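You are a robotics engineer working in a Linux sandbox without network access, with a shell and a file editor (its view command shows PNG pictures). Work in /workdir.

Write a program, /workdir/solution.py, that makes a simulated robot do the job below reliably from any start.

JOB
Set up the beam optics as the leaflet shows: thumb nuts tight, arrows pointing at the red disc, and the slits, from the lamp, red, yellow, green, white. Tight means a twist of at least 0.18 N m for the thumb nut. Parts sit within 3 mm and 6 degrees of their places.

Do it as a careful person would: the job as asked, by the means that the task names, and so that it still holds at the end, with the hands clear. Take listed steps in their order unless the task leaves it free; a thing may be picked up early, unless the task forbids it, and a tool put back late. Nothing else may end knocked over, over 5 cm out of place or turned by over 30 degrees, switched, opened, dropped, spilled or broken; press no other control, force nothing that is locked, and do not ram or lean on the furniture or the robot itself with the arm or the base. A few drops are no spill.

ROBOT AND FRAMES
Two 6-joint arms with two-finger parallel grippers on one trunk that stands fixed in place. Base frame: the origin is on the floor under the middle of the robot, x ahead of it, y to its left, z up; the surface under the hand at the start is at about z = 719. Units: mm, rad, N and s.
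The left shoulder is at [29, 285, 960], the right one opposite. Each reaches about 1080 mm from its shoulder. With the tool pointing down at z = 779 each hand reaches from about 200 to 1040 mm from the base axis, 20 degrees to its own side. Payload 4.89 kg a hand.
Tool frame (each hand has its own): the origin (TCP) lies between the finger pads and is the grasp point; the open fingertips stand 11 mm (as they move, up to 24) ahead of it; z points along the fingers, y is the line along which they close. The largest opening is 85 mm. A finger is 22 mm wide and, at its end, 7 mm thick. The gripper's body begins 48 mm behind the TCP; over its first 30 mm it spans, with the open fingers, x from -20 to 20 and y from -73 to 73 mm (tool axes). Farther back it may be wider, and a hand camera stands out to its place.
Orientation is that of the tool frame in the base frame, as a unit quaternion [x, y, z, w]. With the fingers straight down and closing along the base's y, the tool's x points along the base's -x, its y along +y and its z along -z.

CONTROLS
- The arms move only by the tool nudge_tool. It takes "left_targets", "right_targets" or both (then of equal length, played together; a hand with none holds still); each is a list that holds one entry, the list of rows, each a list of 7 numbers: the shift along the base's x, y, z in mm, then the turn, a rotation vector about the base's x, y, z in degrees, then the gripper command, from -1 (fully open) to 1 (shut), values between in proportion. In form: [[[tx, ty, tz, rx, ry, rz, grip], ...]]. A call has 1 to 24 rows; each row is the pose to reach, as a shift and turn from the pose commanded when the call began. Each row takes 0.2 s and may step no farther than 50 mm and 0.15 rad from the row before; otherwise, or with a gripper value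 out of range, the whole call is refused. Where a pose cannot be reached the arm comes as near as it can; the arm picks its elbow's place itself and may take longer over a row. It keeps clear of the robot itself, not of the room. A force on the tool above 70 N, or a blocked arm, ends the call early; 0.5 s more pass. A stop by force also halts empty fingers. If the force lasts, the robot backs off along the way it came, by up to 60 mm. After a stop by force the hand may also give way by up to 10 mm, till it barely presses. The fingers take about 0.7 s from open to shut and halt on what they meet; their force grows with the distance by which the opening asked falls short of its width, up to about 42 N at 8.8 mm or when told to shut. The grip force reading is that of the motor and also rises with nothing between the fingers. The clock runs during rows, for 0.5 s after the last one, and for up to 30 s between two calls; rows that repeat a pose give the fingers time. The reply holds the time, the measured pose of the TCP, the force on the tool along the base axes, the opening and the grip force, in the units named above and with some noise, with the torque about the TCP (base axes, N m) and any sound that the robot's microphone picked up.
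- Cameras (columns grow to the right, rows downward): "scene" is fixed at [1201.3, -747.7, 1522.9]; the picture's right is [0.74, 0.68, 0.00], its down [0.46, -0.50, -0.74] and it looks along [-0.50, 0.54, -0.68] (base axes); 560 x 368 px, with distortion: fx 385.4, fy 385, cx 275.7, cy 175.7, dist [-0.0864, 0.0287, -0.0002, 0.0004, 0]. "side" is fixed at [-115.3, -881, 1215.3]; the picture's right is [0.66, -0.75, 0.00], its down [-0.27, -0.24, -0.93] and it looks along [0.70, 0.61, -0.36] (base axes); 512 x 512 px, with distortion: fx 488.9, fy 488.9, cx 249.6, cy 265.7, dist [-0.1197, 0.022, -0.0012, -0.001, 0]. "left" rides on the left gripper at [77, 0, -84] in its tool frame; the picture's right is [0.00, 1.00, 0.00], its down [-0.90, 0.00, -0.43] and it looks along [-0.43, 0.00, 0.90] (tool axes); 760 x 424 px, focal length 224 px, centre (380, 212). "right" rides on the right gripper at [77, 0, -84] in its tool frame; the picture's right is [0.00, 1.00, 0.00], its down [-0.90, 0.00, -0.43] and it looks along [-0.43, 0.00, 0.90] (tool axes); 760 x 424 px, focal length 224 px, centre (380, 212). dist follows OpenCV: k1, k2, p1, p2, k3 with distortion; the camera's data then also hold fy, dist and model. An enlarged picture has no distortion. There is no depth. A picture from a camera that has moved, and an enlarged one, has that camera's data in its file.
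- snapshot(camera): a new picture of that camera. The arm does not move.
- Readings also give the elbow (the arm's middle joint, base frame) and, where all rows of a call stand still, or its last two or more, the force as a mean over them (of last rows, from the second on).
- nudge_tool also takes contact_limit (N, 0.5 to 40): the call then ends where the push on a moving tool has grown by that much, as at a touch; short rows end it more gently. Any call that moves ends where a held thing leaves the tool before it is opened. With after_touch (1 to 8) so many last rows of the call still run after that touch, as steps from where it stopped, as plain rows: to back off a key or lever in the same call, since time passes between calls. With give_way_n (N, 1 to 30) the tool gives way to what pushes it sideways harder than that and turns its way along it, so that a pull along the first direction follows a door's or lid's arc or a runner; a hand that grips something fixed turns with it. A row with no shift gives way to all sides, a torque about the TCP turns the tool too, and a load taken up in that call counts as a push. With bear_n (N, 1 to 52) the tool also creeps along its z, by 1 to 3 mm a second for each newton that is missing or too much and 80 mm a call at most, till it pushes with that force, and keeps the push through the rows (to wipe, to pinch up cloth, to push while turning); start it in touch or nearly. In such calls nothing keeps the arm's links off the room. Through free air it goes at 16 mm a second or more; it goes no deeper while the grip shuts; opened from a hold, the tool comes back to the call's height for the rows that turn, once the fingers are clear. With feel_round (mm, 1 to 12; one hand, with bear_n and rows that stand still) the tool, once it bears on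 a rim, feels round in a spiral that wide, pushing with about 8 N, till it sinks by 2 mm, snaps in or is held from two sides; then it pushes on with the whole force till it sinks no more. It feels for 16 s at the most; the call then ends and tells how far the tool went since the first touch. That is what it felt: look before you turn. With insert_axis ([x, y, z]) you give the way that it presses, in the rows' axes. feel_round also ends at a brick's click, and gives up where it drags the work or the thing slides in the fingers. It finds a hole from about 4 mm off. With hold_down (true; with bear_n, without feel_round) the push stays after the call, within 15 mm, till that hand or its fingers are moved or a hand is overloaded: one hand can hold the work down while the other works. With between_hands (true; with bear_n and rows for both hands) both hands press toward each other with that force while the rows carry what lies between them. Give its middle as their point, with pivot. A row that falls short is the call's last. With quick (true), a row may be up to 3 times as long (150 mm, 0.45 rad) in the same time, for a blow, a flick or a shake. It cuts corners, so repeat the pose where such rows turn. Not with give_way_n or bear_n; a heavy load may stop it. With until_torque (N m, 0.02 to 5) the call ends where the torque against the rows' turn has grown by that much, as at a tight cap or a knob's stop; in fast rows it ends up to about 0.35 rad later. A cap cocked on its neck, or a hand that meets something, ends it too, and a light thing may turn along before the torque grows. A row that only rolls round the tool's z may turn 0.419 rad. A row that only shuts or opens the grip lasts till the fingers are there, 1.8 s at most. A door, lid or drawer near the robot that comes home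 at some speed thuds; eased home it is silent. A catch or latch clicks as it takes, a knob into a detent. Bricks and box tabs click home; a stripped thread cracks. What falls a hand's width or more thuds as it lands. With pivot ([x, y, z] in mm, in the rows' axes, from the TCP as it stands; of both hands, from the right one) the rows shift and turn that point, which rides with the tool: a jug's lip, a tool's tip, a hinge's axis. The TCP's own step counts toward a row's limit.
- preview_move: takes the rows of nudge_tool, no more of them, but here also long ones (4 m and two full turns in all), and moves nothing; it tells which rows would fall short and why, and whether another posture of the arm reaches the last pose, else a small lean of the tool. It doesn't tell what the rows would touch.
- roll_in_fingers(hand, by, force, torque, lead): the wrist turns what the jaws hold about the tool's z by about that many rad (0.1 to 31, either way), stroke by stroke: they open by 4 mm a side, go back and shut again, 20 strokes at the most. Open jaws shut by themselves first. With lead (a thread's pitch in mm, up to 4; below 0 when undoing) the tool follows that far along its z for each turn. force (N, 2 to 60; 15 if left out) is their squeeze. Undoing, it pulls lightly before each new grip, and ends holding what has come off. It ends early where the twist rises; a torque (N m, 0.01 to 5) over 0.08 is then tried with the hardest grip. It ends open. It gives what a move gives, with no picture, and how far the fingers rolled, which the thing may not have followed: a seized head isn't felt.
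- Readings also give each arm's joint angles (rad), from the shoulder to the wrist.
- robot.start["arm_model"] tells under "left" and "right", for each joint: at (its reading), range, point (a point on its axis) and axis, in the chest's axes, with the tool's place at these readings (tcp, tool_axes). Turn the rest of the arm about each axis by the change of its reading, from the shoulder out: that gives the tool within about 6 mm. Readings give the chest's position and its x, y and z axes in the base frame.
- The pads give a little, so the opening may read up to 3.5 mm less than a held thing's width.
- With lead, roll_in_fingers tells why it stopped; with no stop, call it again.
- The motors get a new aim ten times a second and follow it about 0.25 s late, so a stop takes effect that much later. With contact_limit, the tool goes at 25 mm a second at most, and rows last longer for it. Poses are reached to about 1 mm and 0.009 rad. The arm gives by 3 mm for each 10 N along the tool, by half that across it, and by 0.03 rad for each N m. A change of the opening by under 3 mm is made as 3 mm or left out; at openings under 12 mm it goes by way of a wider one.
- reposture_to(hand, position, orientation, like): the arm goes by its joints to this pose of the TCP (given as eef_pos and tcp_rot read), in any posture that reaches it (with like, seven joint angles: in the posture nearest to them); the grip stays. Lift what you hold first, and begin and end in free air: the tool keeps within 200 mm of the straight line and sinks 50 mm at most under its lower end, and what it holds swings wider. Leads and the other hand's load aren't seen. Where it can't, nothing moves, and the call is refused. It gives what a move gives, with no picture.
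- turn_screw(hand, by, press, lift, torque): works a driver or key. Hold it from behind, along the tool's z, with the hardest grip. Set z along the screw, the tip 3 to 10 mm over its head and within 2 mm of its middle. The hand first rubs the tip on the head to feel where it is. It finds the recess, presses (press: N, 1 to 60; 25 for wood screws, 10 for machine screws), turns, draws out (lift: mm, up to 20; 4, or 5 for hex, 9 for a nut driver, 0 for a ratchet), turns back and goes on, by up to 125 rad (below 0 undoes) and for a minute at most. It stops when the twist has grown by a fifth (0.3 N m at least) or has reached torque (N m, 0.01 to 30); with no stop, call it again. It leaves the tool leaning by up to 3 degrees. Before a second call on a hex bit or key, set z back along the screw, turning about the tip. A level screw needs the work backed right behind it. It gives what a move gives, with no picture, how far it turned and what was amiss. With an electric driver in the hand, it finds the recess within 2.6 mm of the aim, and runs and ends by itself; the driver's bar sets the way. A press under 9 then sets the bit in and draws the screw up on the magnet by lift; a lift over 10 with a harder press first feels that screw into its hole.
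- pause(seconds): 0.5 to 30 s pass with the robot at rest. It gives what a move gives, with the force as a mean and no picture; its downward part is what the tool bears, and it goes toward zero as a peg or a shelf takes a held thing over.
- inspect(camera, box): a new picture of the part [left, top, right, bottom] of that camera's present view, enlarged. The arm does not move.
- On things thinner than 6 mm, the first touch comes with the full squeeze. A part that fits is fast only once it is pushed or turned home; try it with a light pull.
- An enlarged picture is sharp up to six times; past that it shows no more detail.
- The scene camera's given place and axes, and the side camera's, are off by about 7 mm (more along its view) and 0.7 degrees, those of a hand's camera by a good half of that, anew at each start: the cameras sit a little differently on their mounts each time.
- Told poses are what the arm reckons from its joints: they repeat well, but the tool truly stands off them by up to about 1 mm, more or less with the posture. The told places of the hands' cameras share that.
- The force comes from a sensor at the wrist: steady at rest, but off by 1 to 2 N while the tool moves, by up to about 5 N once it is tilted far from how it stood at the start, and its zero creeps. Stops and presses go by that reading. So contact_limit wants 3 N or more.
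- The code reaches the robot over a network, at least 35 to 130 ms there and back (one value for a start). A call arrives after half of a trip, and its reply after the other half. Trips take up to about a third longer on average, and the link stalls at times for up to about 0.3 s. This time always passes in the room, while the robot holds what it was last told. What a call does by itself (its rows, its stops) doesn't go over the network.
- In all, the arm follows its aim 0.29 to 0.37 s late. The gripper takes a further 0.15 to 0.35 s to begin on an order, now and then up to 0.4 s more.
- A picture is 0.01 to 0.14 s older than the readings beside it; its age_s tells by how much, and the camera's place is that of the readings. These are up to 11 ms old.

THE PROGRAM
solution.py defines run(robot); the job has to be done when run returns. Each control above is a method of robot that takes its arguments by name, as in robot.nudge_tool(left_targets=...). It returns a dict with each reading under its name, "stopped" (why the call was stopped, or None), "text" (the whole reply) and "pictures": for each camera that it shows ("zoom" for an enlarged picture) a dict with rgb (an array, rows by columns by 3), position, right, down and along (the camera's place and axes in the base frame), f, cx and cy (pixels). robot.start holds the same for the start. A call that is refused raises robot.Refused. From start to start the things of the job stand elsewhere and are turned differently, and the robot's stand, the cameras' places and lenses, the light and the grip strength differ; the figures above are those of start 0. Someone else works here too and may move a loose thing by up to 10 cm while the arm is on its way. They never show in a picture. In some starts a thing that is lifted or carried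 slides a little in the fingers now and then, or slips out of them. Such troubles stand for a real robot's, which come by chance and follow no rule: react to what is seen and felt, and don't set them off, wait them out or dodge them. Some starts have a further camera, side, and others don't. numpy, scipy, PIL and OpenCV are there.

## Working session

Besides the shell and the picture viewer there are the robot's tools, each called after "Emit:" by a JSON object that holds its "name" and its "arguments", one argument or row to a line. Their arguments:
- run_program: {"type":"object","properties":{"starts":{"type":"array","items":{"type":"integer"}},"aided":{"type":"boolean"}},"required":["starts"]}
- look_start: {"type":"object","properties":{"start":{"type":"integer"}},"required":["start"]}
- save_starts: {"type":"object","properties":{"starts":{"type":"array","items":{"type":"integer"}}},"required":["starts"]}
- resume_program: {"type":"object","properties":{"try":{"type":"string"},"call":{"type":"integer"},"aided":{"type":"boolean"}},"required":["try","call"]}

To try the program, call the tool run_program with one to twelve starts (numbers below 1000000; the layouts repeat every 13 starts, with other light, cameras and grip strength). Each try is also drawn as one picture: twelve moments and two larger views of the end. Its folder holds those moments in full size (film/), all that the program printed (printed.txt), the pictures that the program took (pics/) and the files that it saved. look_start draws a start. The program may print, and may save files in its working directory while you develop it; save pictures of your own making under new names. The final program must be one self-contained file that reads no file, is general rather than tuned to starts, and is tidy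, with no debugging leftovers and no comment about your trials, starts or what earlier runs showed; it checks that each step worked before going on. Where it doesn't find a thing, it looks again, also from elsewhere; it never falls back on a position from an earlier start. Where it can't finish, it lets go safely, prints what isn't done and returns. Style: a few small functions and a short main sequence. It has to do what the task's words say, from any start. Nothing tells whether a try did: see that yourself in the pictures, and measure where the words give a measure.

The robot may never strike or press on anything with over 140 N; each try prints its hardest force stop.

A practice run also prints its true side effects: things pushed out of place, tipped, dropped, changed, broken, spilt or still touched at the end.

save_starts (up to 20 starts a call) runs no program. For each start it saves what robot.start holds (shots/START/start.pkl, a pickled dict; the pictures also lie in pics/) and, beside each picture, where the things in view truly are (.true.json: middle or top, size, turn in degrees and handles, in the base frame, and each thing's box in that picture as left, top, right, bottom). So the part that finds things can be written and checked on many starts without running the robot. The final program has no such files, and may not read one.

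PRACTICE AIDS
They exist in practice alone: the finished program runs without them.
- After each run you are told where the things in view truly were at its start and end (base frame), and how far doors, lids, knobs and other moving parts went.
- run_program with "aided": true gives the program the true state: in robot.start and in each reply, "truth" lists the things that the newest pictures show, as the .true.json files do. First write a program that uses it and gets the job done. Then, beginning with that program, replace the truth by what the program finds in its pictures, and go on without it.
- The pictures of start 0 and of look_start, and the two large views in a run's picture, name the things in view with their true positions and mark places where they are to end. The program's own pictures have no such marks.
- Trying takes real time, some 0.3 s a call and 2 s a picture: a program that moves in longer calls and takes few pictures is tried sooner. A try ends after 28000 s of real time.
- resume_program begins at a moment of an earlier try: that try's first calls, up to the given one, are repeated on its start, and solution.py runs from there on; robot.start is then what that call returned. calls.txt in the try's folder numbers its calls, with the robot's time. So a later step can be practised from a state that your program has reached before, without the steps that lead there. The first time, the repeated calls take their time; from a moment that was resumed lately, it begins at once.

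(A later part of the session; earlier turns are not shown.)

Emit:
{"name": "run_program", "arguments": {
  "starts": [85,86,87,88,89,90,93]
}}

```text
start 85: the program crashed; ended at 0 s after 0 calls; force stops 0; side effects: none; picture: runs/026_start85/film.png
truly, at the start (base frame, mm): optics rail middle [839.0, 64.0, 737.0], turned -82.0 degrees; blue slit housing middle [476.0, 316.0, 745.0], turned 51.0 degrees; collimator block middle [561.0, 444.0, 738.0], turned 46.0 degrees; orange slit housing middle [955.0, -434.0, 737.0], turned -82.0 degrees; collimator block middle [761.0, 35.0, 738.0], turned -96.0 degrees; green slit card middle [538.0, -235.0, 721.0], turned 119.0 degrees; red slit card middle [699.0, -510.0, 721.0], turned 3.0 degrees; white slit card middle [755.0, -44.0, 721.0], turned -17.0 degrees; yellow slit card middle [989.0, -177.0, 721.0], turned -116.0 degrees; setting lamp middle [718.0, 560.0, 744.0], turned 32.0 degrees; light sensor middle [641.0, -265.0, 755.0], turned 24.0 degrees; sample table middle [759.0, -345.0, 728.0], turned -43.0 degrees; test disc middle [867.0, 470.0, 726.0], turned 67.0 degrees; thumb nut middle [624.0, 207.0, 736.0], turned 9.0 degrees; thumb nut middle [633.0, -21.0, 727.0], turned 4.0 degrees; parts board middle [577.0, 254.0, 720.0], turned -70.0 degrees
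truly, at the end (base frame, mm): optics rail middle [839.0, 64.0, 737.0], turned -82.0 degrees; blue slit housing middle [476.0, 316.0, 745.0], turned 51.0 degrees; collimator block middle [561.0, 444.0, 738.0], turned 46.0 degrees; orange slit housing middle [955.0, -434.0, 737.0], turned -82.0 degrees; collimator block middle [761.0, 35.0, 738.0], turned -96.0 degrees; green slit card middle [538.0, -235.0, 721.0], turned 119.0 degrees; red slit card middle [699.0, -510.0, 721.0], turned 3.0 degrees; white slit card middle [755.0, -44.0, 721.0], turned -17.0 degrees; yellow slit card middle [989.0, -177.0, 721.0], turned -116.0 degrees; setting lamp middle [718.0, 560.0, 744.0], turned 32.0 degrees; light sensor middle [641.0, -265.0, 755.0], turned 24.0 degrees; sample table middle [759.0, -345.0, 728.0], turned -43.0 degrees; test disc middle [867.0, 470.0, 726.0], turned 67.0 degrees; thumb nut middle [624.0, 207.0, 736.0], turned 9.0 degrees; thumb nut middle [633.0, -21.0, 727.0], turned 4.0 degrees; parts board middle [577.0, 254.0, 720.0], turned -70.0 degrees
Traceback (most recent call last):
  File "solution.py", line 1602, in run
    try: _run(robot)
         ~~~~^^^^^^^
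  File "solution.py", line 1556, in run
    bench, parts = Bench(robot), []
                   ~~~~~^^^^^^^
  File "solution.py", line 911, in __init__
    self.arms = [Arm(self.link, name) for name in ("left", "right")]
                 ~~~^^^^^^^^^^^^^^^^^
  File "solution.py", line 711, in __init__
    self.camera = inv(self.pose()) @ camera_pose(link.state["pictures"][name])
                      ~~~~~~~~~^^
  File "solution.py", line 720, in pose
    return self.true_tool(shift(self.read("eef_pos")) @ spin(rotvec))
           ~~~~~~~~~~~~~~^^^^^^^^^^^^^^^^^^^^^^^^^^^^^^^^^^^^^^^^^^^^
  File "solution.py", line 725, in true_tool
    return spin(self.bend * back, self.base + wrist) @ told
                ^^^^^^^^^
AttributeError: 'Arm' object has no attribute 'bend'

During handling of the above exception, another exception occurred:

Traceback (most recent call last):
  File "solution.py", line 1603, in run
    finally: finish(); print('  real',round(time.time()-t0),'cpu',round(time.process_time()))
             ~~~~~~^^
  File "solution.py", line 1591, in finish
    b=BENCH[0]
      ~~~~~^^^
IndexError: list index out of range

start 86: the program crashed; ended at 0 s after 0 calls; force stops 0; side effects: none; picture: runs/026_start86/film.png
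truly, at the start (base frame, mm): optics rail middle [898.0, -108.0, 743.0], turned -90.0 degrees; blue slit housing middle [680.0, -39.0, 743.0], turned -9.0 degrees; collimator block middle [816.0, -175.0, 744.0], turned -52.0 degrees; orange slit housing middle [718.0, -422.0, 753.0], turned -155.0 degrees; collimator block middle [648.0, 77.0, 744.0], turned 17.0 degrees; green slit card middle [694.0, -655.0, 724.0], turned 143.0 degrees; red slit card middle [809.0, -280.0, 728.0], turned -120.0 degrees; white slit card middle [998.0, -613.0, 724.0], turned 171.0 degrees; yellow slit card middle [603.0, -620.0, 724.0], turned 79.0 degrees; setting lamp middle [906.0, 256.0, 761.0], turned 37.0 degrees; light sensor middle [904.0, -509.0, 768.0], turned 31.0 degrees; sample table middle [553.0, -516.0, 731.0], turned 79.0 degrees; test disc middle [935.0, 356.0, 724.0], turned -158.0 degrees; thumb nut middle [784.0, -25.0, 730.0], turned -97.0 degrees; thumb nut middle [674.0, -124.0, 730.0], turned 102.0 degrees; parts board middle [736.0, 188.0, 723.0], turned -89.0 degrees
truly, at the end (base frame, mm): optics rail middle [898.0, -108.0, 743.0], turned -90.0 degrees; blue slit housing middle [680.0, -39.0, 743.0], turned -9.0 degrees; collimator block middle [816.0, -175.0, 744.0], turned -52.0 degrees; orange slit housing middle [718.0, -422.0, 753.0], turned -155.0 degrees; collimator block middle [648.0, 77.0, 744.0], turned 17.0 degrees; green slit card middle [694.0, -655.0, 724.0], turned 143.0 degrees; red slit card middle [809.0, -280.0, 728.0], turned -120.0 degrees; white slit card middle [998.0, -613.0, 724.0], turned 171.0 degrees; yellow slit card middle [603.0, -620.0, 724.0], turned 79.0 degrees; setting lamp middle [906.0, 256.0, 761.0],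 turned 37.0 degrees; light sensor middle [904.0, -509.0, 768.0], turned 31.0 degrees; sample table middle [553.0, -516.0, 731.0], turned 79.0 degrees; test disc middle [935.0, 356.0, 724.0], turned -158.0 degrees; thumb nut middle [784.0, -25.0, 730.0], turned -97.0 degrees; thumb nut middle [674.0, -124.0, 730.0], turned 102.0 degrees; parts board middle [736.0, 188.0, 723.0], turned -89.0 degrees
Traceback (most recent call last):
  File "solution.py", line 1602, in run
    try: _run(robot)
         ~~~~^^^^^^^
  File "solution.py", line 1556, in run
    bench, parts = Bench(robot), []
                   ~~~~~^^^^^^^
  File "solution.py", line 911, in __init__
    self.arms = [Arm(self.link, name) for name in ("left", "right")]
                 ~~~^^^^^^^^^^^^^^^^^
  File "solution.py", line 711, in __init__
    self.camera = inv(self.pose()) @ camera_pose(link.state["pictures"][name])
                      ~~~~~~~~~^^
  File "solution.py", line 720, in pose
    return self.true_tool(shift(self.read("eef_pos")) @ spin(rotvec))
           ~~~~~~~~~~~~~~^^^^^^^^^^^^^^^^^^^^^^^^^^^^^^^^^^^^^^^^^^^^
  File "solution.py", line 725, in true_tool
    return spin(self.bend * back, self.base + wrist) @ told
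                ^^^^^^^^^
AttributeError: 'Arm' object has no attribute 'bend'

During handling of the above exception, another exception occurred:

Traceback (most recent call last):
  File "solution.py", line 1603, in run
    finally: finish(); print('  real',round(time.time()-t0),'cpu',round(time.process_time()))
             ~~~~~~^^
  File "solution.py", line 1591, in finish
    b=BENCH[0]
      ~~~~~^^^
IndexError: list index out of range

start 87: the program crashed; ended at 0 s after 0 calls; force stops 0; side effects: none; picture: runs/026_start87/film.png
truly, at the start (base frame, mm): optics rail middle [865.0, 136.0, 743.0], turned -88.0 degrees; blue slit housing middle [609.0, 379.0, 753.0], turned -42.0 degrees; collimator block middle [732.0, 232.0, 744.0], turned 130.0 degrees; orange slit housing middle [678.0, -259.0, 753.0], turned 110.0 degrees; collimator block middle [677.0, 160.0, 744.0], turned 88.0 degrees; green slit card middle [578.0, -180.0, 726.0], turned 86.0 degrees; red slit card middle [757.0, -462.0, 726.0], turned -167.0 degrees; white slit card middle [601.0, -373.0, 726.0], turned -129.0 degrees; yellow slit card middle [494.0, -200.0, 726.0], turned 22.0 degrees; setting lamp middle [936.0, 598.0, 750.0], turned -153.0 degrees; light sensor middle [791.0, -23.0, 750.0], turned -118.0 degrees; sample table middle [1091.0, -221.0, 732.0], turned -128.0 degrees; test disc middle [1057.0, 408.0, 726.0], turned -108.0 degrees; thumb nut middle [755.0, 313.0, 731.0], turned 72.0 degrees; thumb nut middle [737.0, 129.0, 731.0], turned -55.0 degrees; parts board middle [611.0, 386.0, 725.0], turned -100.0 degrees
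truly, at the end (base frame, mm): optics rail middle [865.0, 136.0, 743.0], turned -88.0 degrees; blue slit housing middle [609.0, 379.0, 753.0], turned -42.0 degrees; collimator block middle [732.0, 232.0, 744.0], turned 130.0 degrees; orange slit housing middle [678.0, -259.0, 753.0], turned 110.0 degrees; collimator block middle [677.0, 160.0, 744.0], turned 88.0 degrees; green slit card middle [578.0, -180.0, 726.0], turned 86.0 degrees; red slit card middle [757.0, -462.0, 726.0], turned -167.0 degrees; white slit card middle [601.0, -373.0, 726.0], turned -129.0 degrees; yellow slit card middle [494.0, -200.0, 726.0], turned 22.0 degrees; setting lamp middle [936.0, 598.0, 750.0], turned -153.0 degrees; light sensor middle [791.0, -23.0, 750.0], turned -118.0 degrees; sample table middle [1091.0, -221.0, 732.0], turned -128.0 degrees; test disc middle [1057.0, 408.0, 726.0], turned -108.0 degrees; thumb nut middle [755.0, 313.0, 731.0], turned 72.0 degrees; thumb nut middle [737.0, 129.0, 731.0], turned -55.0 degrees; parts board middle [611.0, 386.0, 725.0], turned -100.0 degrees
Traceback (most recent call last):
  File "solution.py", line 1602, in run
    try: _run(robot)
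         ~~~~^^^^^^^
  File "solution.py", line 1556, in run
    bench, parts = Bench(robot), []
                   ~~~~~^^^^^^^
  File "solution.py", line 911, in __init__
    self.arms = [Arm(self.link, name) for name in ("left", "right")]
                 ~~~^^^^^^^^^^^^^^^^^
  File "solution.py", line 711, in __init__
    self.camera = inv(self.pose()) @ camera_pose(link.state["pictures"][name])
                      ~~~~~~~~~^^
  File "solution.py", line 720, in pose
    return self.true_tool(shift(self.read("eef_pos")) @ spin(rotvec))
           ~~~~~~~~~~~~~~^^^^^^^^^^^^^^^^^^^^^^^^^^^^^^^^^^^^^^^^^^^^
  File "solution.py", line 725, in true_tool
    return spin(self.bend * back, self.base + wrist) @ told
                ^^^^^^^^^
AttributeError: 'Arm' object has no attribute 'bend'

During handling of the above exception, another exception occurred:

Traceback (most recent call last):
  File "solution.py", line 1603, in run
    finally: finish(); print('  real',round(time.time()-t0),'cpu',round(time.process_time()))
             ~~~~~~^^
  File "solution.py", line 1591, in finish
    b=BENCH[0]
      ~~~~~^^^
IndexError: list index out of range

start 88: the program crashed; ended at 0 s after 0 calls; force stops 0; side effects: none; picture: runs/026_start88/film.png
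truly, at the start (base frame, mm): optics rail middle [886.0, 104.0, 744.0], turned -87.0 degrees; blue slit housing middle [503.0, 286.0, 745.0], turned 110.0 degrees; collimator block middle [853.0, 429.0, 755.0], turned 71.0 degrees; orange slit housing middle [650.0, 110.0, 745.0], turned -142.0 degrees; collimator block middle [696.0, -264.0, 756.0], turned -18.0 degrees; green slit card middle [823.0, -454.0, 726.0], turned -160.0 degrees; red slit card middle [762.0, -321.0, 726.0], turned -79.0 degrees; white slit card middle [524.0, -327.0, 726.0], turned 115.0 degrees; yellow slit card middle [1035.0, -203.0, 726.0], turned -12.0 degrees; setting lamp middle [770.0, 571.0, 752.0], turned -121.0 degrees; light sensor middle [822.0, -128.0, 743.0], turned 165.0 degrees; sample table middle [963.0, -364.0, 733.0], turned 176.0 degrees; test disc middle [1029.0, 443.0, 726.0], turned 130.0 degrees; thumb nut middle [603.0, 484.0, 741.0], turned -43.0 degrees; thumb nut middle [777.0, -115.0, 731.0], turned -79.0 degrees; parts board middle [673.0, -153.0, 725.0], turned -71.0 degrees
truly, at the end (base frame, mm): optics rail middle [886.0, 104.0, 744.0], turned -87.0 degrees; blue slit housing middle [503.0, 286.0, 745.0], turned 110.0 degrees; collimator block middle [853.0, 429.0, 755.0], turned 71.0 degrees; orange slit housing middle [650.0, 110.0, 745.0], turned -142.0 degrees; collimator block middle [696.0, -264.0, 756.0], turned -18.0 degrees; green slit card middle [823.0, -454.0, 726.0], turned -160.0 degrees; red slit card middle [762.0, -321.0, 726.0], turned -79.0 degrees; white slit card middle [524.0, -327.0, 726.0], turned 115.0 degrees; yellow slit card middle [1035.0, -203.0, 726.0], turned -12.0 degrees; setting lamp middle [770.0, 571.0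, 752.0], turned -121.0 degrees; light sensor middle [822.0, -128.0, 743.0], turned 165.0 degrees; sample table middle [963.0, -364.0, 733.0], turned 176.0 degrees; test disc middle [1029.0, 443.0, 726.0], turned 130.0 degrees; thumb nut middle [603.0, 484.0, 741.0], turned -43.0 degrees; thumb nut middle [777.0, -115.0, 731.0], turned -79.0 degrees; parts board middle [673.0, -153.0, 725.0], turned -71.0 degrees
Traceback (most recent call last):
  File "solution.py", line 1602, in run
    try: _run(robot)
         ~~~~^^^^^^^
  File "solution.py", line 1556, in run
    bench, parts = Bench(robot), []
                   ~~~~~^^^^^^^
  File "solution.py", line 911, in __init__
    self.arms = [Arm(self.link, name) for name in ("left", "right")]
                 ~~~^^^^^^^^^^^^^^^^^
  File "solution.py", line 711, in __init__
    self.camera = inv(self.pose()) @ camera_pose(link.state["pictures"][name])
                      ~~~~~~~~~^^
  File "solution.py", line 720, in pose
    return self.true_tool(shift(self.read("eef_pos")) @ spin(rotvec))
           ~~~~~~~~~~~~~~^^^^^^^^^^^^^^^^^^^^^^^^^^^^^^^^^^^^^^^^^^^^
  File "solution.py", line 725, in true_tool
    return spin(self.bend * back, self.base + wrist) @ told
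                ^^^^^^^^^
AttributeError: 'Arm' object has no attribute 'bend'

During handling of the above exception, another exception occurred:

Traceback (most recent call last):
  File "solution.py", line 1603, in run
    finally: finish(); print('  real',round(time.time()-t0),'cpu',round(time.process_time()))
             ~~~~~~^^
  File "solution.py", line 1591, in finish
    b=BENCH[0]
      ~~~~~^^^
IndexError: list index out of range

start 89: the program crashed; ended at 0 s after 0 calls; force stops 0; side effects: none; picture: runs/026_start89/film.png
truly, at the start (base frame, mm): optics rail middle [888.0, 38.0, 744.0], turned -85.0 degrees; blue slit housing middle [717.0, 20.0, 744.0], turned 102.0 degrees; collimator block middle [775.0, 70.0, 745.0], turned -156.0 degrees; orange slit housing middle [555.0, -161.0, 744.0], turned 73.0 degrees; collimator block middle [795.0, -81.0, 745.0], turned -110.0 degrees; green slit card middle [572.0, -444.0, 726.0], turned -101.0 degrees; red slit card middle [529.0, -309.0, 726.0], turned 180.0 degrees; white slit card middle [1020.0, -352.0, 726.0], turned -102.0 degrees; yellow slit card middle [905.0, -395.0, 726.0], turned -65.0 degrees; setting lamp middle [782.0, 359.0, 752.0], turned 89.0 degrees; light sensor middle [785.0, -266.0, 758.0], turned 66.0 degrees; sample table middle [1048.0, -220.0, 733.0], turned -162.0 degrees; test disc middle [911.0, 398.0, 736.0], turned 4.0 degrees; thumb nut middle [677.0, 239.0, 741.0], turned 66.0 degrees; thumb nut middle [635.0, -2.0, 731.0], turned -106.0 degrees; parts board middle [640.0, 270.0, 725.0], turned -74.0 degrees
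truly, at the end (base frame, mm): optics rail middle [888.0, 38.0, 744.0], turned -85.0 degrees; blue slit housing middle [717.0, 20.0, 744.0], turned 102.0 degrees; collimator block middle [775.0, 70.0, 745.0], turned -156.0 degrees; orange slit housing middle [555.0, -161.0, 744.0], turned 73.0 degrees; collimator block middle [795.0, -81.0, 745.0], turned -110.0 degrees; green slit card middle [572.0, -444.0, 726.0], turned -101.0 degrees; red slit card middle [529.0, -309.0, 726.0], turned 180.0 degrees; white slit card middle [1020.0, -352.0, 726.0], turned -102.0 degrees; yellow slit card middle [905.0, -395.0, 726.0], turned -65.0 degrees; setting lamp middle [782.0, 359.0, 752.0], turned 89.0 degrees; light sensor middle [785.0, -266.0, 758.0], turned 66.0 degrees; sample table middle [1048.0, -220.0, 733.0], turned -162.0 degrees; test disc middle [911.0, 398.0, 736.0], turned 4.0 degrees; thumb nut middle [677.0, 239.0, 741.0], turned 66.0 degrees; thumb nut middle [635.0, -2.0, 731.0], turned -106.0 degrees; parts board middle [640.0, 270.0, 725.0], turned -74.0 degrees
Traceback (most recent call last):
  File "solution.py", line 1602, in run
    try: _run(robot)
         ~~~~^^^^^^^
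  File "solution.py", line 1556, in run
    bench, parts = Bench(robot), []
                   ~~~~~^^^^^^^
  File "solution.py", line 911, in __init__
    self.arms = [Arm(self.link, name) for name in ("left", "right")]
                 ~~~^^^^^^^^^^^^^^^^^
  File "solution.py", line 711, in __init__
    self.camera = inv(self.pose()) @ camera_pose(link.state["pictures"][name])
                      ~~~~~~~~~^^
  File "solution.py", line 720, in pose
    return self.true_tool(shift(self.read("eef_pos")) @ spin(rotvec))
           ~~~~~~~~~~~~~~^^^^^^^^^^^^^^^^^^^^^^^^^^^^^^^^^^^^^^^^^^^^
  File "solution.py", line 725, in true_tool
    return spin(self.bend * back, self.base + wrist) @ told
                ^^^^^^^^^
AttributeError: 'Arm' object has no attribute 'bend'

During handling of the above exception, another exception occurred:

Traceback (most recent call last):
  File "solution.py", line 1603, in run
    finally: finish(); print('  real',round(time.time()-t0),'cpu',round(time.process_time()))
             ~~~~~~^^
  File "solution.py", line 1591, in finish
    b=BENCH[0]
      ~~~~~^^^
IndexError: list index out of range

start 90: the program crashed; ended at 0 s after 0 calls; force stops 0; side effects: none; picture: runs/026_start90/film.png
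truly, at the start (base frame, mm): optics rail middle [875.0, 104.0, 738.0], turned -85.0 degrees; blue slit housing middle [594.0, 454.0, 749.0], turned -128.0 degrees; collimator block middle [621.0, 113.0, 740.0], turned -15.0 degrees; orange slit housing middle [698.0, -344.0, 749.0], turned 3.0 degrees; collimator block middle [803.0, -53.0, 740.0], turned -33.0 degrees; green slit card middle [879.0, -342.0, 719.0], turned 10.0 degrees; red slit card middle [975.0, -397.0, 719.0], turned 27.0 degrees; white slit card middle [624.0, -479.0, 719.0], turned -168.0 degrees; yellow slit card middle [573.0, -409.0, 719.0], turned 45.0 degrees; setting lamp middle [853.0, 457.0, 757.0], turned 72.0 degrees; light sensor middle [695.0, -207.0, 757.0], turned 166.0 degrees; sample table middle [1083.0, -304.0, 726.0], turned -64.0 degrees; test disc middle [811.0, 564.0, 719.0], turned -80.0 degrees; thumb nut middle [781.0, 170.0, 725.0], turned 103.0 degrees; thumb nut middle [632.0, -5.0, 725.0], turned -45.0 degrees; parts board middle [651.0, 391.0, 718.0], turned -76.0 degrees
truly, at the end (base frame, mm): optics rail middle [875.0, 104.0, 738.0], turned -85.0 degrees; blue slit housing middle [594.0, 454.0, 749.0], turned -128.0 degrees; collimator block middle [621.0, 113.0, 740.0], turned -15.0 degrees; orange slit housing middle [698.0, -344.0, 749.0], turned 3.0 degrees; collimator block middle [803.0, -53.0, 740.0], turned -33.0 degrees; green slit card middle [879.0, -342.0, 719.0], turned 10.0 degrees; red slit card middle [975.0, -397.0, 719.0], turned 27.0 degrees; white slit card middle [624.0, -479.0, 719.0], turned -168.0 degrees; yellow slit card middle [573.0, -409.0, 719.0], turned 45.0 degrees; setting lamp middle [853.0, 457.0, 757.0], turned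 72.0 degrees; light sensor middle [695.0, -207.0, 757.0], turned 166.0 degrees; sample table middle [1083.0, -304.0, 726.0], turned -64.0 degrees; test disc middle [811.0, 564.0, 719.0], turned -80.0 degrees; thumb nut middle [781.0, 170.0, 725.0], turned 103.0 degrees; thumb nut middle [632.0, -5.0, 725.0], turned -45.0 degrees; parts board middle [651.0, 391.0, 718.0], turned -76.0 degrees
Traceback (most recent call last):
  File "solution.py", line 1602, in run
    try: _run(robot)
         ~~~~^^^^^^^
  File "solution.py", line 1556, in run
    bench, parts = Bench(robot), []
                   ~~~~~^^^^^^^
  File "solution.py", line 911, in __init__
    self.arms = [Arm(self.link, name) for name in ("left", "right")]
                 ~~~^^^^^^^^^^^^^^^^^
  File "solution.py", line 711, in __init__
    self.camera = inv(self.pose()) @ camera_pose(link.state["pictures"][name])
                      ~~~~~~~~~^^
  File "solution.py", line 720, in pose
    return self.true_tool(shift(self.read("eef_pos")) @ spin(rotvec))
           ~~~~~~~~~~~~~~^^^^^^^^^^^^^^^^^^^^^^^^^^^^^^^^^^^^^^^^^^^^
  File "solution.py", line 725, in true_tool
    return spin(self.bend * back, self.base + wrist) @ told
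                ^^^^^^^^^
AttributeError: 'Arm' object has no attribute 'bend'

During handling of the above exception, another exception occurred:

Traceback (most recent call last):
  File "solution.py", line 1603, in run
    finally: finish(); print('  real',round(time.time()-t0),'cpu',round(time.process_time()))
             ~~~~~~^^
  File "solution.py", line 1591, in finish
    b=BENCH[0]
      ~~~~~^^^
IndexError: list index out of range

start 93: the program crashed; ended at 0 s after 0 calls; force stops 0; side effects: none; picture: runs/026_start93/film.png
truly, at the start (base frame, mm): optics rail middle [742.0, -126.0, 735.0], turned -93.0 degrees; blue slit housing middle [664.0, 247.0, 746.0], turned 99.0 degrees; collimator block middle [834.0, 155.0, 737.0], turned 11.0 degrees; orange slit housing middle [596.0, -226.0, 741.0], turned -175.0 degrees; collimator block middle [451.0, -267.0, 737.0], turned -169.0 degrees; green slit card middle [481.0, -644.0, 717.0], turned -117.0 degrees; red slit card middle [487.0, -340.0, 720.0], turned 41.0 degrees; white slit card middle [842.0, -404.0, 717.0], turned -172.0 degrees; yellow slit card middle [489.0, -435.0, 720.0], turned 12.0 degrees; setting lamp middle [772.0, 311.0, 743.0], turned -86.0 degrees; light sensor middle [854.0, -525.0, 743.0], turned 87.0 degrees; sample table middle [932.0, -529.0, 724.0], turned -9.0 degrees; test disc middle [924.0, 294.0, 717.0], turned 45.0 degrees; thumb nut middle [585.0, 53.0, 732.0], turned 25.0 degrees; thumb nut middle [647.0, -349.0, 723.0], turned 177.0 degrees; parts board middle [541.0, 89.0, 716.0], turned -77.0 degrees
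truly, at the end (base frame, mm): optics rail middle [742.0, -126.0, 735.0], turned -93.0 degrees; blue slit housing middle [664.0, 247.0, 746.0], turned 99.0 degrees; collimator block middle [834.0, 155.0, 737.0], turned 11.0 degrees; orange slit housing middle [596.0, -226.0, 741.0], turned -175.0 degrees; collimator block middle [451.0, -267.0, 737.0], turned -169.0 degrees; green slit card middle [481.0, -644.0, 717.0], turned -117.0 degrees; red slit card middle [487.0, -340.0, 720.0], turned 41.0 degrees; white slit card middle [842.0, -404.0, 717.0], turned -172.0 degrees; yellow slit card middle [489.0, -435.0, 720.0], turned 12.0 degrees; setting lamp middle [772.0, 311.0, 743.0], turned -86.0 degrees; light sensor middle [854.0, -525.0, 743.0], turned 87.0 degrees; sample table middle [932.0, -529.0, 724.0], turned -9.0 degrees; test disc middle [924.0, 294.0, 717.0], turned 45.0 degrees; thumb nut middle [585.0, 53.0, 732.0], turned 25.0 degrees; thumb nut middle [647.0, -349.0, 723.0], turned 177.0 degrees; parts board middle [541.0, 89.0, 716.0], turned -77.0 degrees
Traceback (most recent call last):
  File "solution.py", line 1602, in run
    try: _run(robot)
         ~~~~^^^^^^^
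  File "solution.py", line 1556, in run
    bench, parts = Bench(robot), []
                   ~~~~~^^^^^^^
  File "solution.py", line 911, in __init__
    self.arms = [Arm(self.link, name) for name in ("left", "right")]
                 ~~~^^^^^^^^^^^^^^^^^
  File "solution.py", line 711, in __init__
    self.camera = inv(self.pose()) @ camera_pose(link.state["pictures"][name])
                      ~~~~~~~~~^^
  File "solution.py", line 720, in pose
    return self.true_tool(shift(self.read("eef_pos")) @ spin(rotvec))
           ~~~~~~~~~~~~~~^^^^^^^^^^^^^^^^^^^^^^^^^^^^^^^^^^^^^^^^^^^^
  File "solution.py", line 725, in true_tool
    return spin(self.bend * back, self.base + wrist) @ told
                ^^^^^^^^^
AttributeError: 'Arm' object has no attribute 'bend'

During handling of the above exception, another exception occurred:

Traceback (most recent call last):
  File "solution.py", line 1603, in run
    finally: finish(); print('  real',round(time.time()-t0),'cpu',round(time.process_time()))
             ~~~~~~^^
  File "solution.py", line 1591, in finish
    b=BENCH[0]
      ~~~~~^^^
IndexError: list index out of range
```

```bash
cd /workdir; ls; ls dev; cat dev/p3_arm.py
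```

```text
__pycache__
data
dev
dev_bak1
dev_bak2
dev_bak3
pics
runs
shots
showtruth.py
solution.py
start0
base.py
brief.py
build.sh
debug.py
droptest.py
ed.py
final.sh
main_close.py
main_survey.py
main_x1.py
meas.py
meas2.py
mkresume.py
mont.py
off.py
p1_geom.py
p2_vision.py
p3_arm.py
p4_bench.py
p5_find.py
p6_plan.py
p7_skills.py
p8_main.py
par.sh
rec.py
stands.py
t_cal.py
t_cal2.py
t_close.py
t_exam.py
t_kin.py
t_nuts.py
t_plan2.py
t_rec.py
t_rel.py
t_sur.py
undefined.py


# ---------------------------------------------------------------- arms

class Link:
    """The robot and its newest readings."""

    def __init__(self, robot):
        self.robot, self.state = robot, dict(robot.start)

    def __call__(self, control, **arguments):
        try:
            reply = getattr(self.robot, control)(**arguments)
        except self.robot.Refused as refusal:
            raise Trouble(f"{control} was refused: {refusal}") from None
        self.state.update(reply)
        CALLS.append((control, reply.get("clock"), reply.get("stopped"), [reply.get(h + "_contact_force") for h in ("left", "right")], reply.get("text", "").split("chest axes")[-1].partition("\n")[2]))  # DEBUG
        return reply


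class Arm:
    def __init__(self, link, name):
        self.link, self.name = link, name
        model = link.state["arm_model"][name]
        point, across = np.array(model["point"]), np.array(model["axis"][1])
        self.base = point[0] + link.state["chest position"]
        self.offset = (point[6] - point[0]) @ across
        self.upper, self.fore = (norm(np.cross(point[b] - point[a], across)) for a, b in ((1, 3), (3, 4)))
        self.wrist = abs((point[6] - point[5]) @ model["axis"][5])
        self.hand = abs((model["tcp"] - point[5]) @ model["axis"][6])
        self.camera = inv(self.pose()) @ camera_pose(link.state["pictures"][name])
        self.mount, self.bend, self.white = np.eye(4), 0.0, white_point(link.state["pictures"][name])
        self.asked, self.load = 85.0, None

    def read(self, reading):
        return self.link.state[f"{self.name}_{reading}"]

    def pose(self):
        rotvec = Rotation.from_quat(self.read("tcp_rot")).as_rotvec(degrees=True)
        return self.true_tool(shift(self.read("eef_pos")) @ spin(rotvec))

    def true_tool(self, told):
        """Corrects a tool pose for the angle by which the middle joint of the wrist stands off its reading."""
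        wrist, _, back = self.wrist_of(told)
        return spin(self.bend * back, self.base + wrist) @ told

    def true_camera(self, told):
        return self.true_tool(told @ inv(self.camera)) @ self.camera @ self.mount

    def wrench(self):
        return np.array([self.read("contact_force"), self.read("moment")])

    def bringing(self, T):
        """The tool pose that has the load in a pose."""
        return T @ inv(self.load.pose) @ self.pose()

    def wrist_of(self, T):
        """For tool poses: the wrist's place, the arm's forward direction, and the tool's x at zero roll."""
        z = T[..., :3, 2]
        centre = T[..., :3, 3] - self.hand * z - self.base
        radius = np.maximum(norm(centre[..., :2], axis=-1), 150)
        heading = np.arctan2(centre[..., 1], centre[..., 0]) - np.arcsin(self.offset / radius)
        forward = np.stack([np.cos(heading), np.sin(heading), 0 * heading], -1)
        back = unit(np.cross(np.cross(Z, forward), z))
        return centre + self.wrist * back, forward, back

    def roll(self, T):
        back = self.wrist_of(T)[2]
        return np.degrees(np.arctan2(-(T[..., :3, 1] * back).sum(-1), (T[..., :3, 0] * back).sum(-1)))

    def slack(self, T):
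        """How far tool poses are from the arm being stretched out, and from its being folded up."""
        wrist, forward, _ = self.wrist_of(T)
        return self.upper + self.fore - 6 - norm(np.cross(wrist, np.cross(Z, forward)), axis=-1), \
            (wrist * forward).sum(-1) - 215

    def reaches(self, T):
        across = np.minimum(*((T[..., 1, 3] - k * T[..., 1, 2]) * np.sign(self.base[1]) for k in (0, self.hand)))
        return (np.minimum(*self.slack(T)) > 0) & (abs(self.roll(T)) < 166) & (across > -0.5 * T[..., 0, 3])

    def drawn_in(self, T):
        """A pose, shifted as far as it takes to be well within reach."""
        for _ in range(4):
            stretched, folded = np.minimum(np.subtract(self.slack(T), 15), 0)
            T = shift((stretched - folded) * self.wrist_of(T)[1]) @ T
        return T

    def limbs(self, T):
        """Points along the middle of the wrist and the forearm."""
        wrist, forward, back = self.wrist_of(T)
        across = np.cross(Z, forward)
        end = wrist - self.offset * across
        span = np.minimum(norm(end, axis=-1, keepdims=True), self.upper + self.fore - 1)
        along = (span ** 2 + self.upper ** 2 - self.fore ** 2) / (2 * span)
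        elbow = along * unit(end) + np.sqrt(np.maximum(self.upper ** 2 - along ** 2, 0)) * np.cross(unit(end), across)
        points = [wrist - 50 * back, wrist, (wrist + end) / 2] + [end + k * (elbow - end) for k in (0, 0.15, 0.3, 0.5)]
        return self.base + np.stack(points, -2)

    def route(self, start, goal, corners):
        """Dense poses through some corners; the tool turns between the first and the last of them."""
        stops = np.array([start[:3, 3], *corners, goal[:3, 3]])
        legs = norm(np.diff(stops[1:-1], axis=0), axis=1) + 1
        share = np.concatenate([[0, 0], np.cumsum(legs) / legs.sum(), [1]])
        at, index = np.linspace(0, len(stops) - 1, 120 * (len(stops) - 1) + 1), np.arange(len(stops))
        k = np.interp(at, index, share)[:, None]
        T = np.tile(np.eye(4), (len(at), 1, 1))
        T[:, :3, 3] = np.column_stack([np.interp(at, index, column) for column in stops.T])
        T[:, :3, 2] = unit((1 - k) * start[:3, 2] + k * goal[:3, 2])
        stretched, folded = (np.minimum(s - min(s[0], s[-1], 0), 0) for s in self.slack(T))
        T[:, :3, 3] += (1.1 * stretched - folded)[:, None] * self.wrist_of(T)[1]
        roll, back = np.radians((1 - k) * self.roll(start) + k * self.roll(goal)), self.wrist_of(T)[2]
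        T[:, :3, 0] = np.cos(roll) * back + np.sin(roll) * np.cross(T[:, :3, 2], back)
        T[:, :3, 1] = np.cross(T[:, :3, 2], T[:, :3, 0])
        return T

    def play(self, rows, **options):
        """Moves through poses, one per row. Returns why it was stopped, or None."""
        for done in range(0, len(rows), 24):
            now = self.pose()
            targets = [[*(T[:3, 3] - now[:3, 3]), *turn_between(now, T), 1 - self.asked / 42.5]
                       for T in rows[done:done + 24]]
            reply = self.link("nudge_tool", **{f"{self.name}_targets": [np.round(targets, 3).tolist()]}, **options)
            if self.load:
                self.load.pose = self.pose() @ inv(now) @ self.load.pose
                if self.read("opening") < self.asked + 4:
                    self.load = None
                    print("  lost", reply["stopped"], self.read("opening"), self.asked)  # DEBUG
                    raise Trouble("it slipped out of the fingers")
            if reply["stopped"]:
                return reply["stopped"]
        return None

    def follow(self, route, step=42.0):
        """Plays a dense route in rows of even effort."""
        turns = Rotation.from_matrix(route[1:, :3, :3] @ route[:-1, :3, :3].transpose(0, 2, 1)).magnitude()
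        effort = np.cumsum(np.maximum(norm(np.diff(route[:, :3, 3], axis=0), axis=1) / step, turns / 0.1))
        marks = np.linspace(0, effort[-1], int(effort[-1]) + 2)[1:-1]
        return self.play([*route[1 + np.searchsorted(effort, marks)], route[-1], route[-1]])

    def move(self, goal, step=25.0, turn=7.0, **options):
        """Goes straight to a pose nearby, by so many mm and degrees a row."""
        now = self.pose()
        way, rotvec = goal[:3, 3] - now[:3, 3], turn_between(now, goal)
        count = int(max(norm(way) / step, norm(rotvec) / turn)) + 1
        shares = np.arange(1, count + 1) / count
        return self.play([shift(k * way) @ spin(k * rotvec, now[:3, 3]) @ now for k in shares], **options)

    def grip(self, opening):
        self.asked = float(np.clip(opening, 0, 85))
        self.play([self.pose()] * 3)
        return self.read("opening")

    def picture(self, spot=None, radius=0):
        """A view from the hand's camera, enlarged to the surroundings of a spot if one is given."""
        if spot is None:
            return View.taken(self.link("snapshot", camera=self.name)["pictures"][self.name], self)
        whole = self.link.robot.start["pictures"][self.name]
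        size, local = np.array(whole["rgb"].shape[1::-1]), apply(inv(self.pose() @ self.camera @ self.mount), spot)
        half = size / 2 * np.clip(2 * radius * whole["f"] / local[2] / size[1], 1 / 6, 1)
        middle = np.clip(local[:2] / local[2] * whole["f"] + (whole["cx"], whole["cy"]), half, size - half)
        box = np.round([*(middle - half), *(middle + half)]).astype(int).tolist()
        return View.taken(self.link("inspect", camera=self.name, box=box)["pictures"]["zoom"], self)

    def aimed(self, eye, target, roll=0.0, above=12.0):
        """The tool pose that has the camera at eye, with the target some degrees above the picture's middle."""
        along = unit(target - eye)
        outward = apply(spin(roll * Z), unit((target - self.base) * (1, 1, 0)))
        right = unit(np.cross(outward, along))
        T = shift(eye)
        T[:3, :3] = np.column_stack([right, np.cross(along, right), along])
        return T @ spin(-above * X) @ inv(self.camera)
```

```bash
cd /workdir; cat dev/build.sh dev/final.sh; cat dev/debug.py; wc -l dev/p*.py
```

```text
#!/bin/bash
# build.sh [extra files]: concatenates the parts into solution.py
cd /workdir; cat dev/p[0-9]_*.py "$@" > solution.py; python -m py_compile solution.py && wc -l solution.py
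#!/bin/bash
cd /workdir; cat dev/p[0-9]_*.py | grep -v '# DEBUG' > solution.py; python -m py_compile solution.py && wc -l solution.py

import pickle,time,builtins
cv2.setNumThreads(1); np.set_printoptions(precision=2,suppress=True,linewidth=200)
DUMPS=[0]; HOST=[]; STROKES=[]; BENCH=[]
def print(*a,**k):
    with open('log.txt','a') as f: builtins.print(*[str(x).replace('np.int64','') for x in a],**k,file=f)
    if str(a[0]).startswith(('The ','Stopped')): builtins.print(*a,**k)
def overlay(v,shapes):
    im=np.uint8(np.clip(v.image[:,:,::-1],0,255)).copy()
    for sh,col in zip(shapes,[(255,0,255),(0,255,0),(0,255,255)]*9):
        for p in v.trace(sh,Shape())[1]: cv2.circle(im,tuple((p*16).astype(int)),14,col,-1,cv2.LINE_AA,4)
    return im
def dump(v,shapes,name,mask=None):
    im=overlay(v,shapes)
    if mask is not None: im[~mask]//=2
    DUMPS[0]+=1; cv2.imwrite(f'd{DUMPS[0]:03d}_{name.replace(" ","_")[:14]}.jpg',im)
def keep(part,match,views):
    if not views: return
    im=np.hstack([overlay(v,[] if match.pose is None else [part.at(match.pose)])[:,168:592] for v in views])
    DUMPS[0]+=1; cv2.imwrite(f'd{DUMPS[0]:03d}_ex_{part.name.replace(" ","_")[:14]}.jpg',im)
def describe(part,T):
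    return f'd{DUMPS[0]+1}'+('' if T is None else f' {part.middle(T).round()} tilt {angle(T[:3,2],Z):.0f}')
def finish():
    b=BENCH[0]
    if b.rail is None: return
    pickle.dump(dict(strokes=STROKES,scale=b.scale,level=b.level,rail=b.rail.pose,mounts=[a.mount for a in b.arms],bends=[a.bend for a in b.arms],white=[a.white for a in b.arms],poses={t.name:t.pose for t in b.things}),open('state.pkl','wb'))
    pickle.dump((RECORDS,CALLS),open('records.pkl','wb'))
RECORDS=[]; CALLS=[]
def record(kind,bench,part,views,arm=None,spots=None):
    RECORDS.append(dict(kind=kind,spots=spots,d=DUMPS[0]+1,call=len(CALLS),part=part.name,poses={t.name:t.pose for t in bench.things},fitted=[p.name for p in bench.fitted],
      views=[(v.pose,v.f,v.centre,[s.corners for s in v.hand.solids]) for v in views],tool=arm and arm.pose()))
_run=run
def run(robot):
    t0=time.time()
    try: _run(robot)
    finally: finish(); print('  real',round(time.time()-t0),'cpu',round(time.process_time()))
  262 dev/p1_geom.py
  418 dev/p2_vision.py
  171 dev/p3_arm.py
  141 dev/p4_bench.py
  176 dev/p5_find.py
  153 dev/p6_plan.py
  190 dev/p7_skills.py
   56 dev/p8_main.py
 1567 total
```

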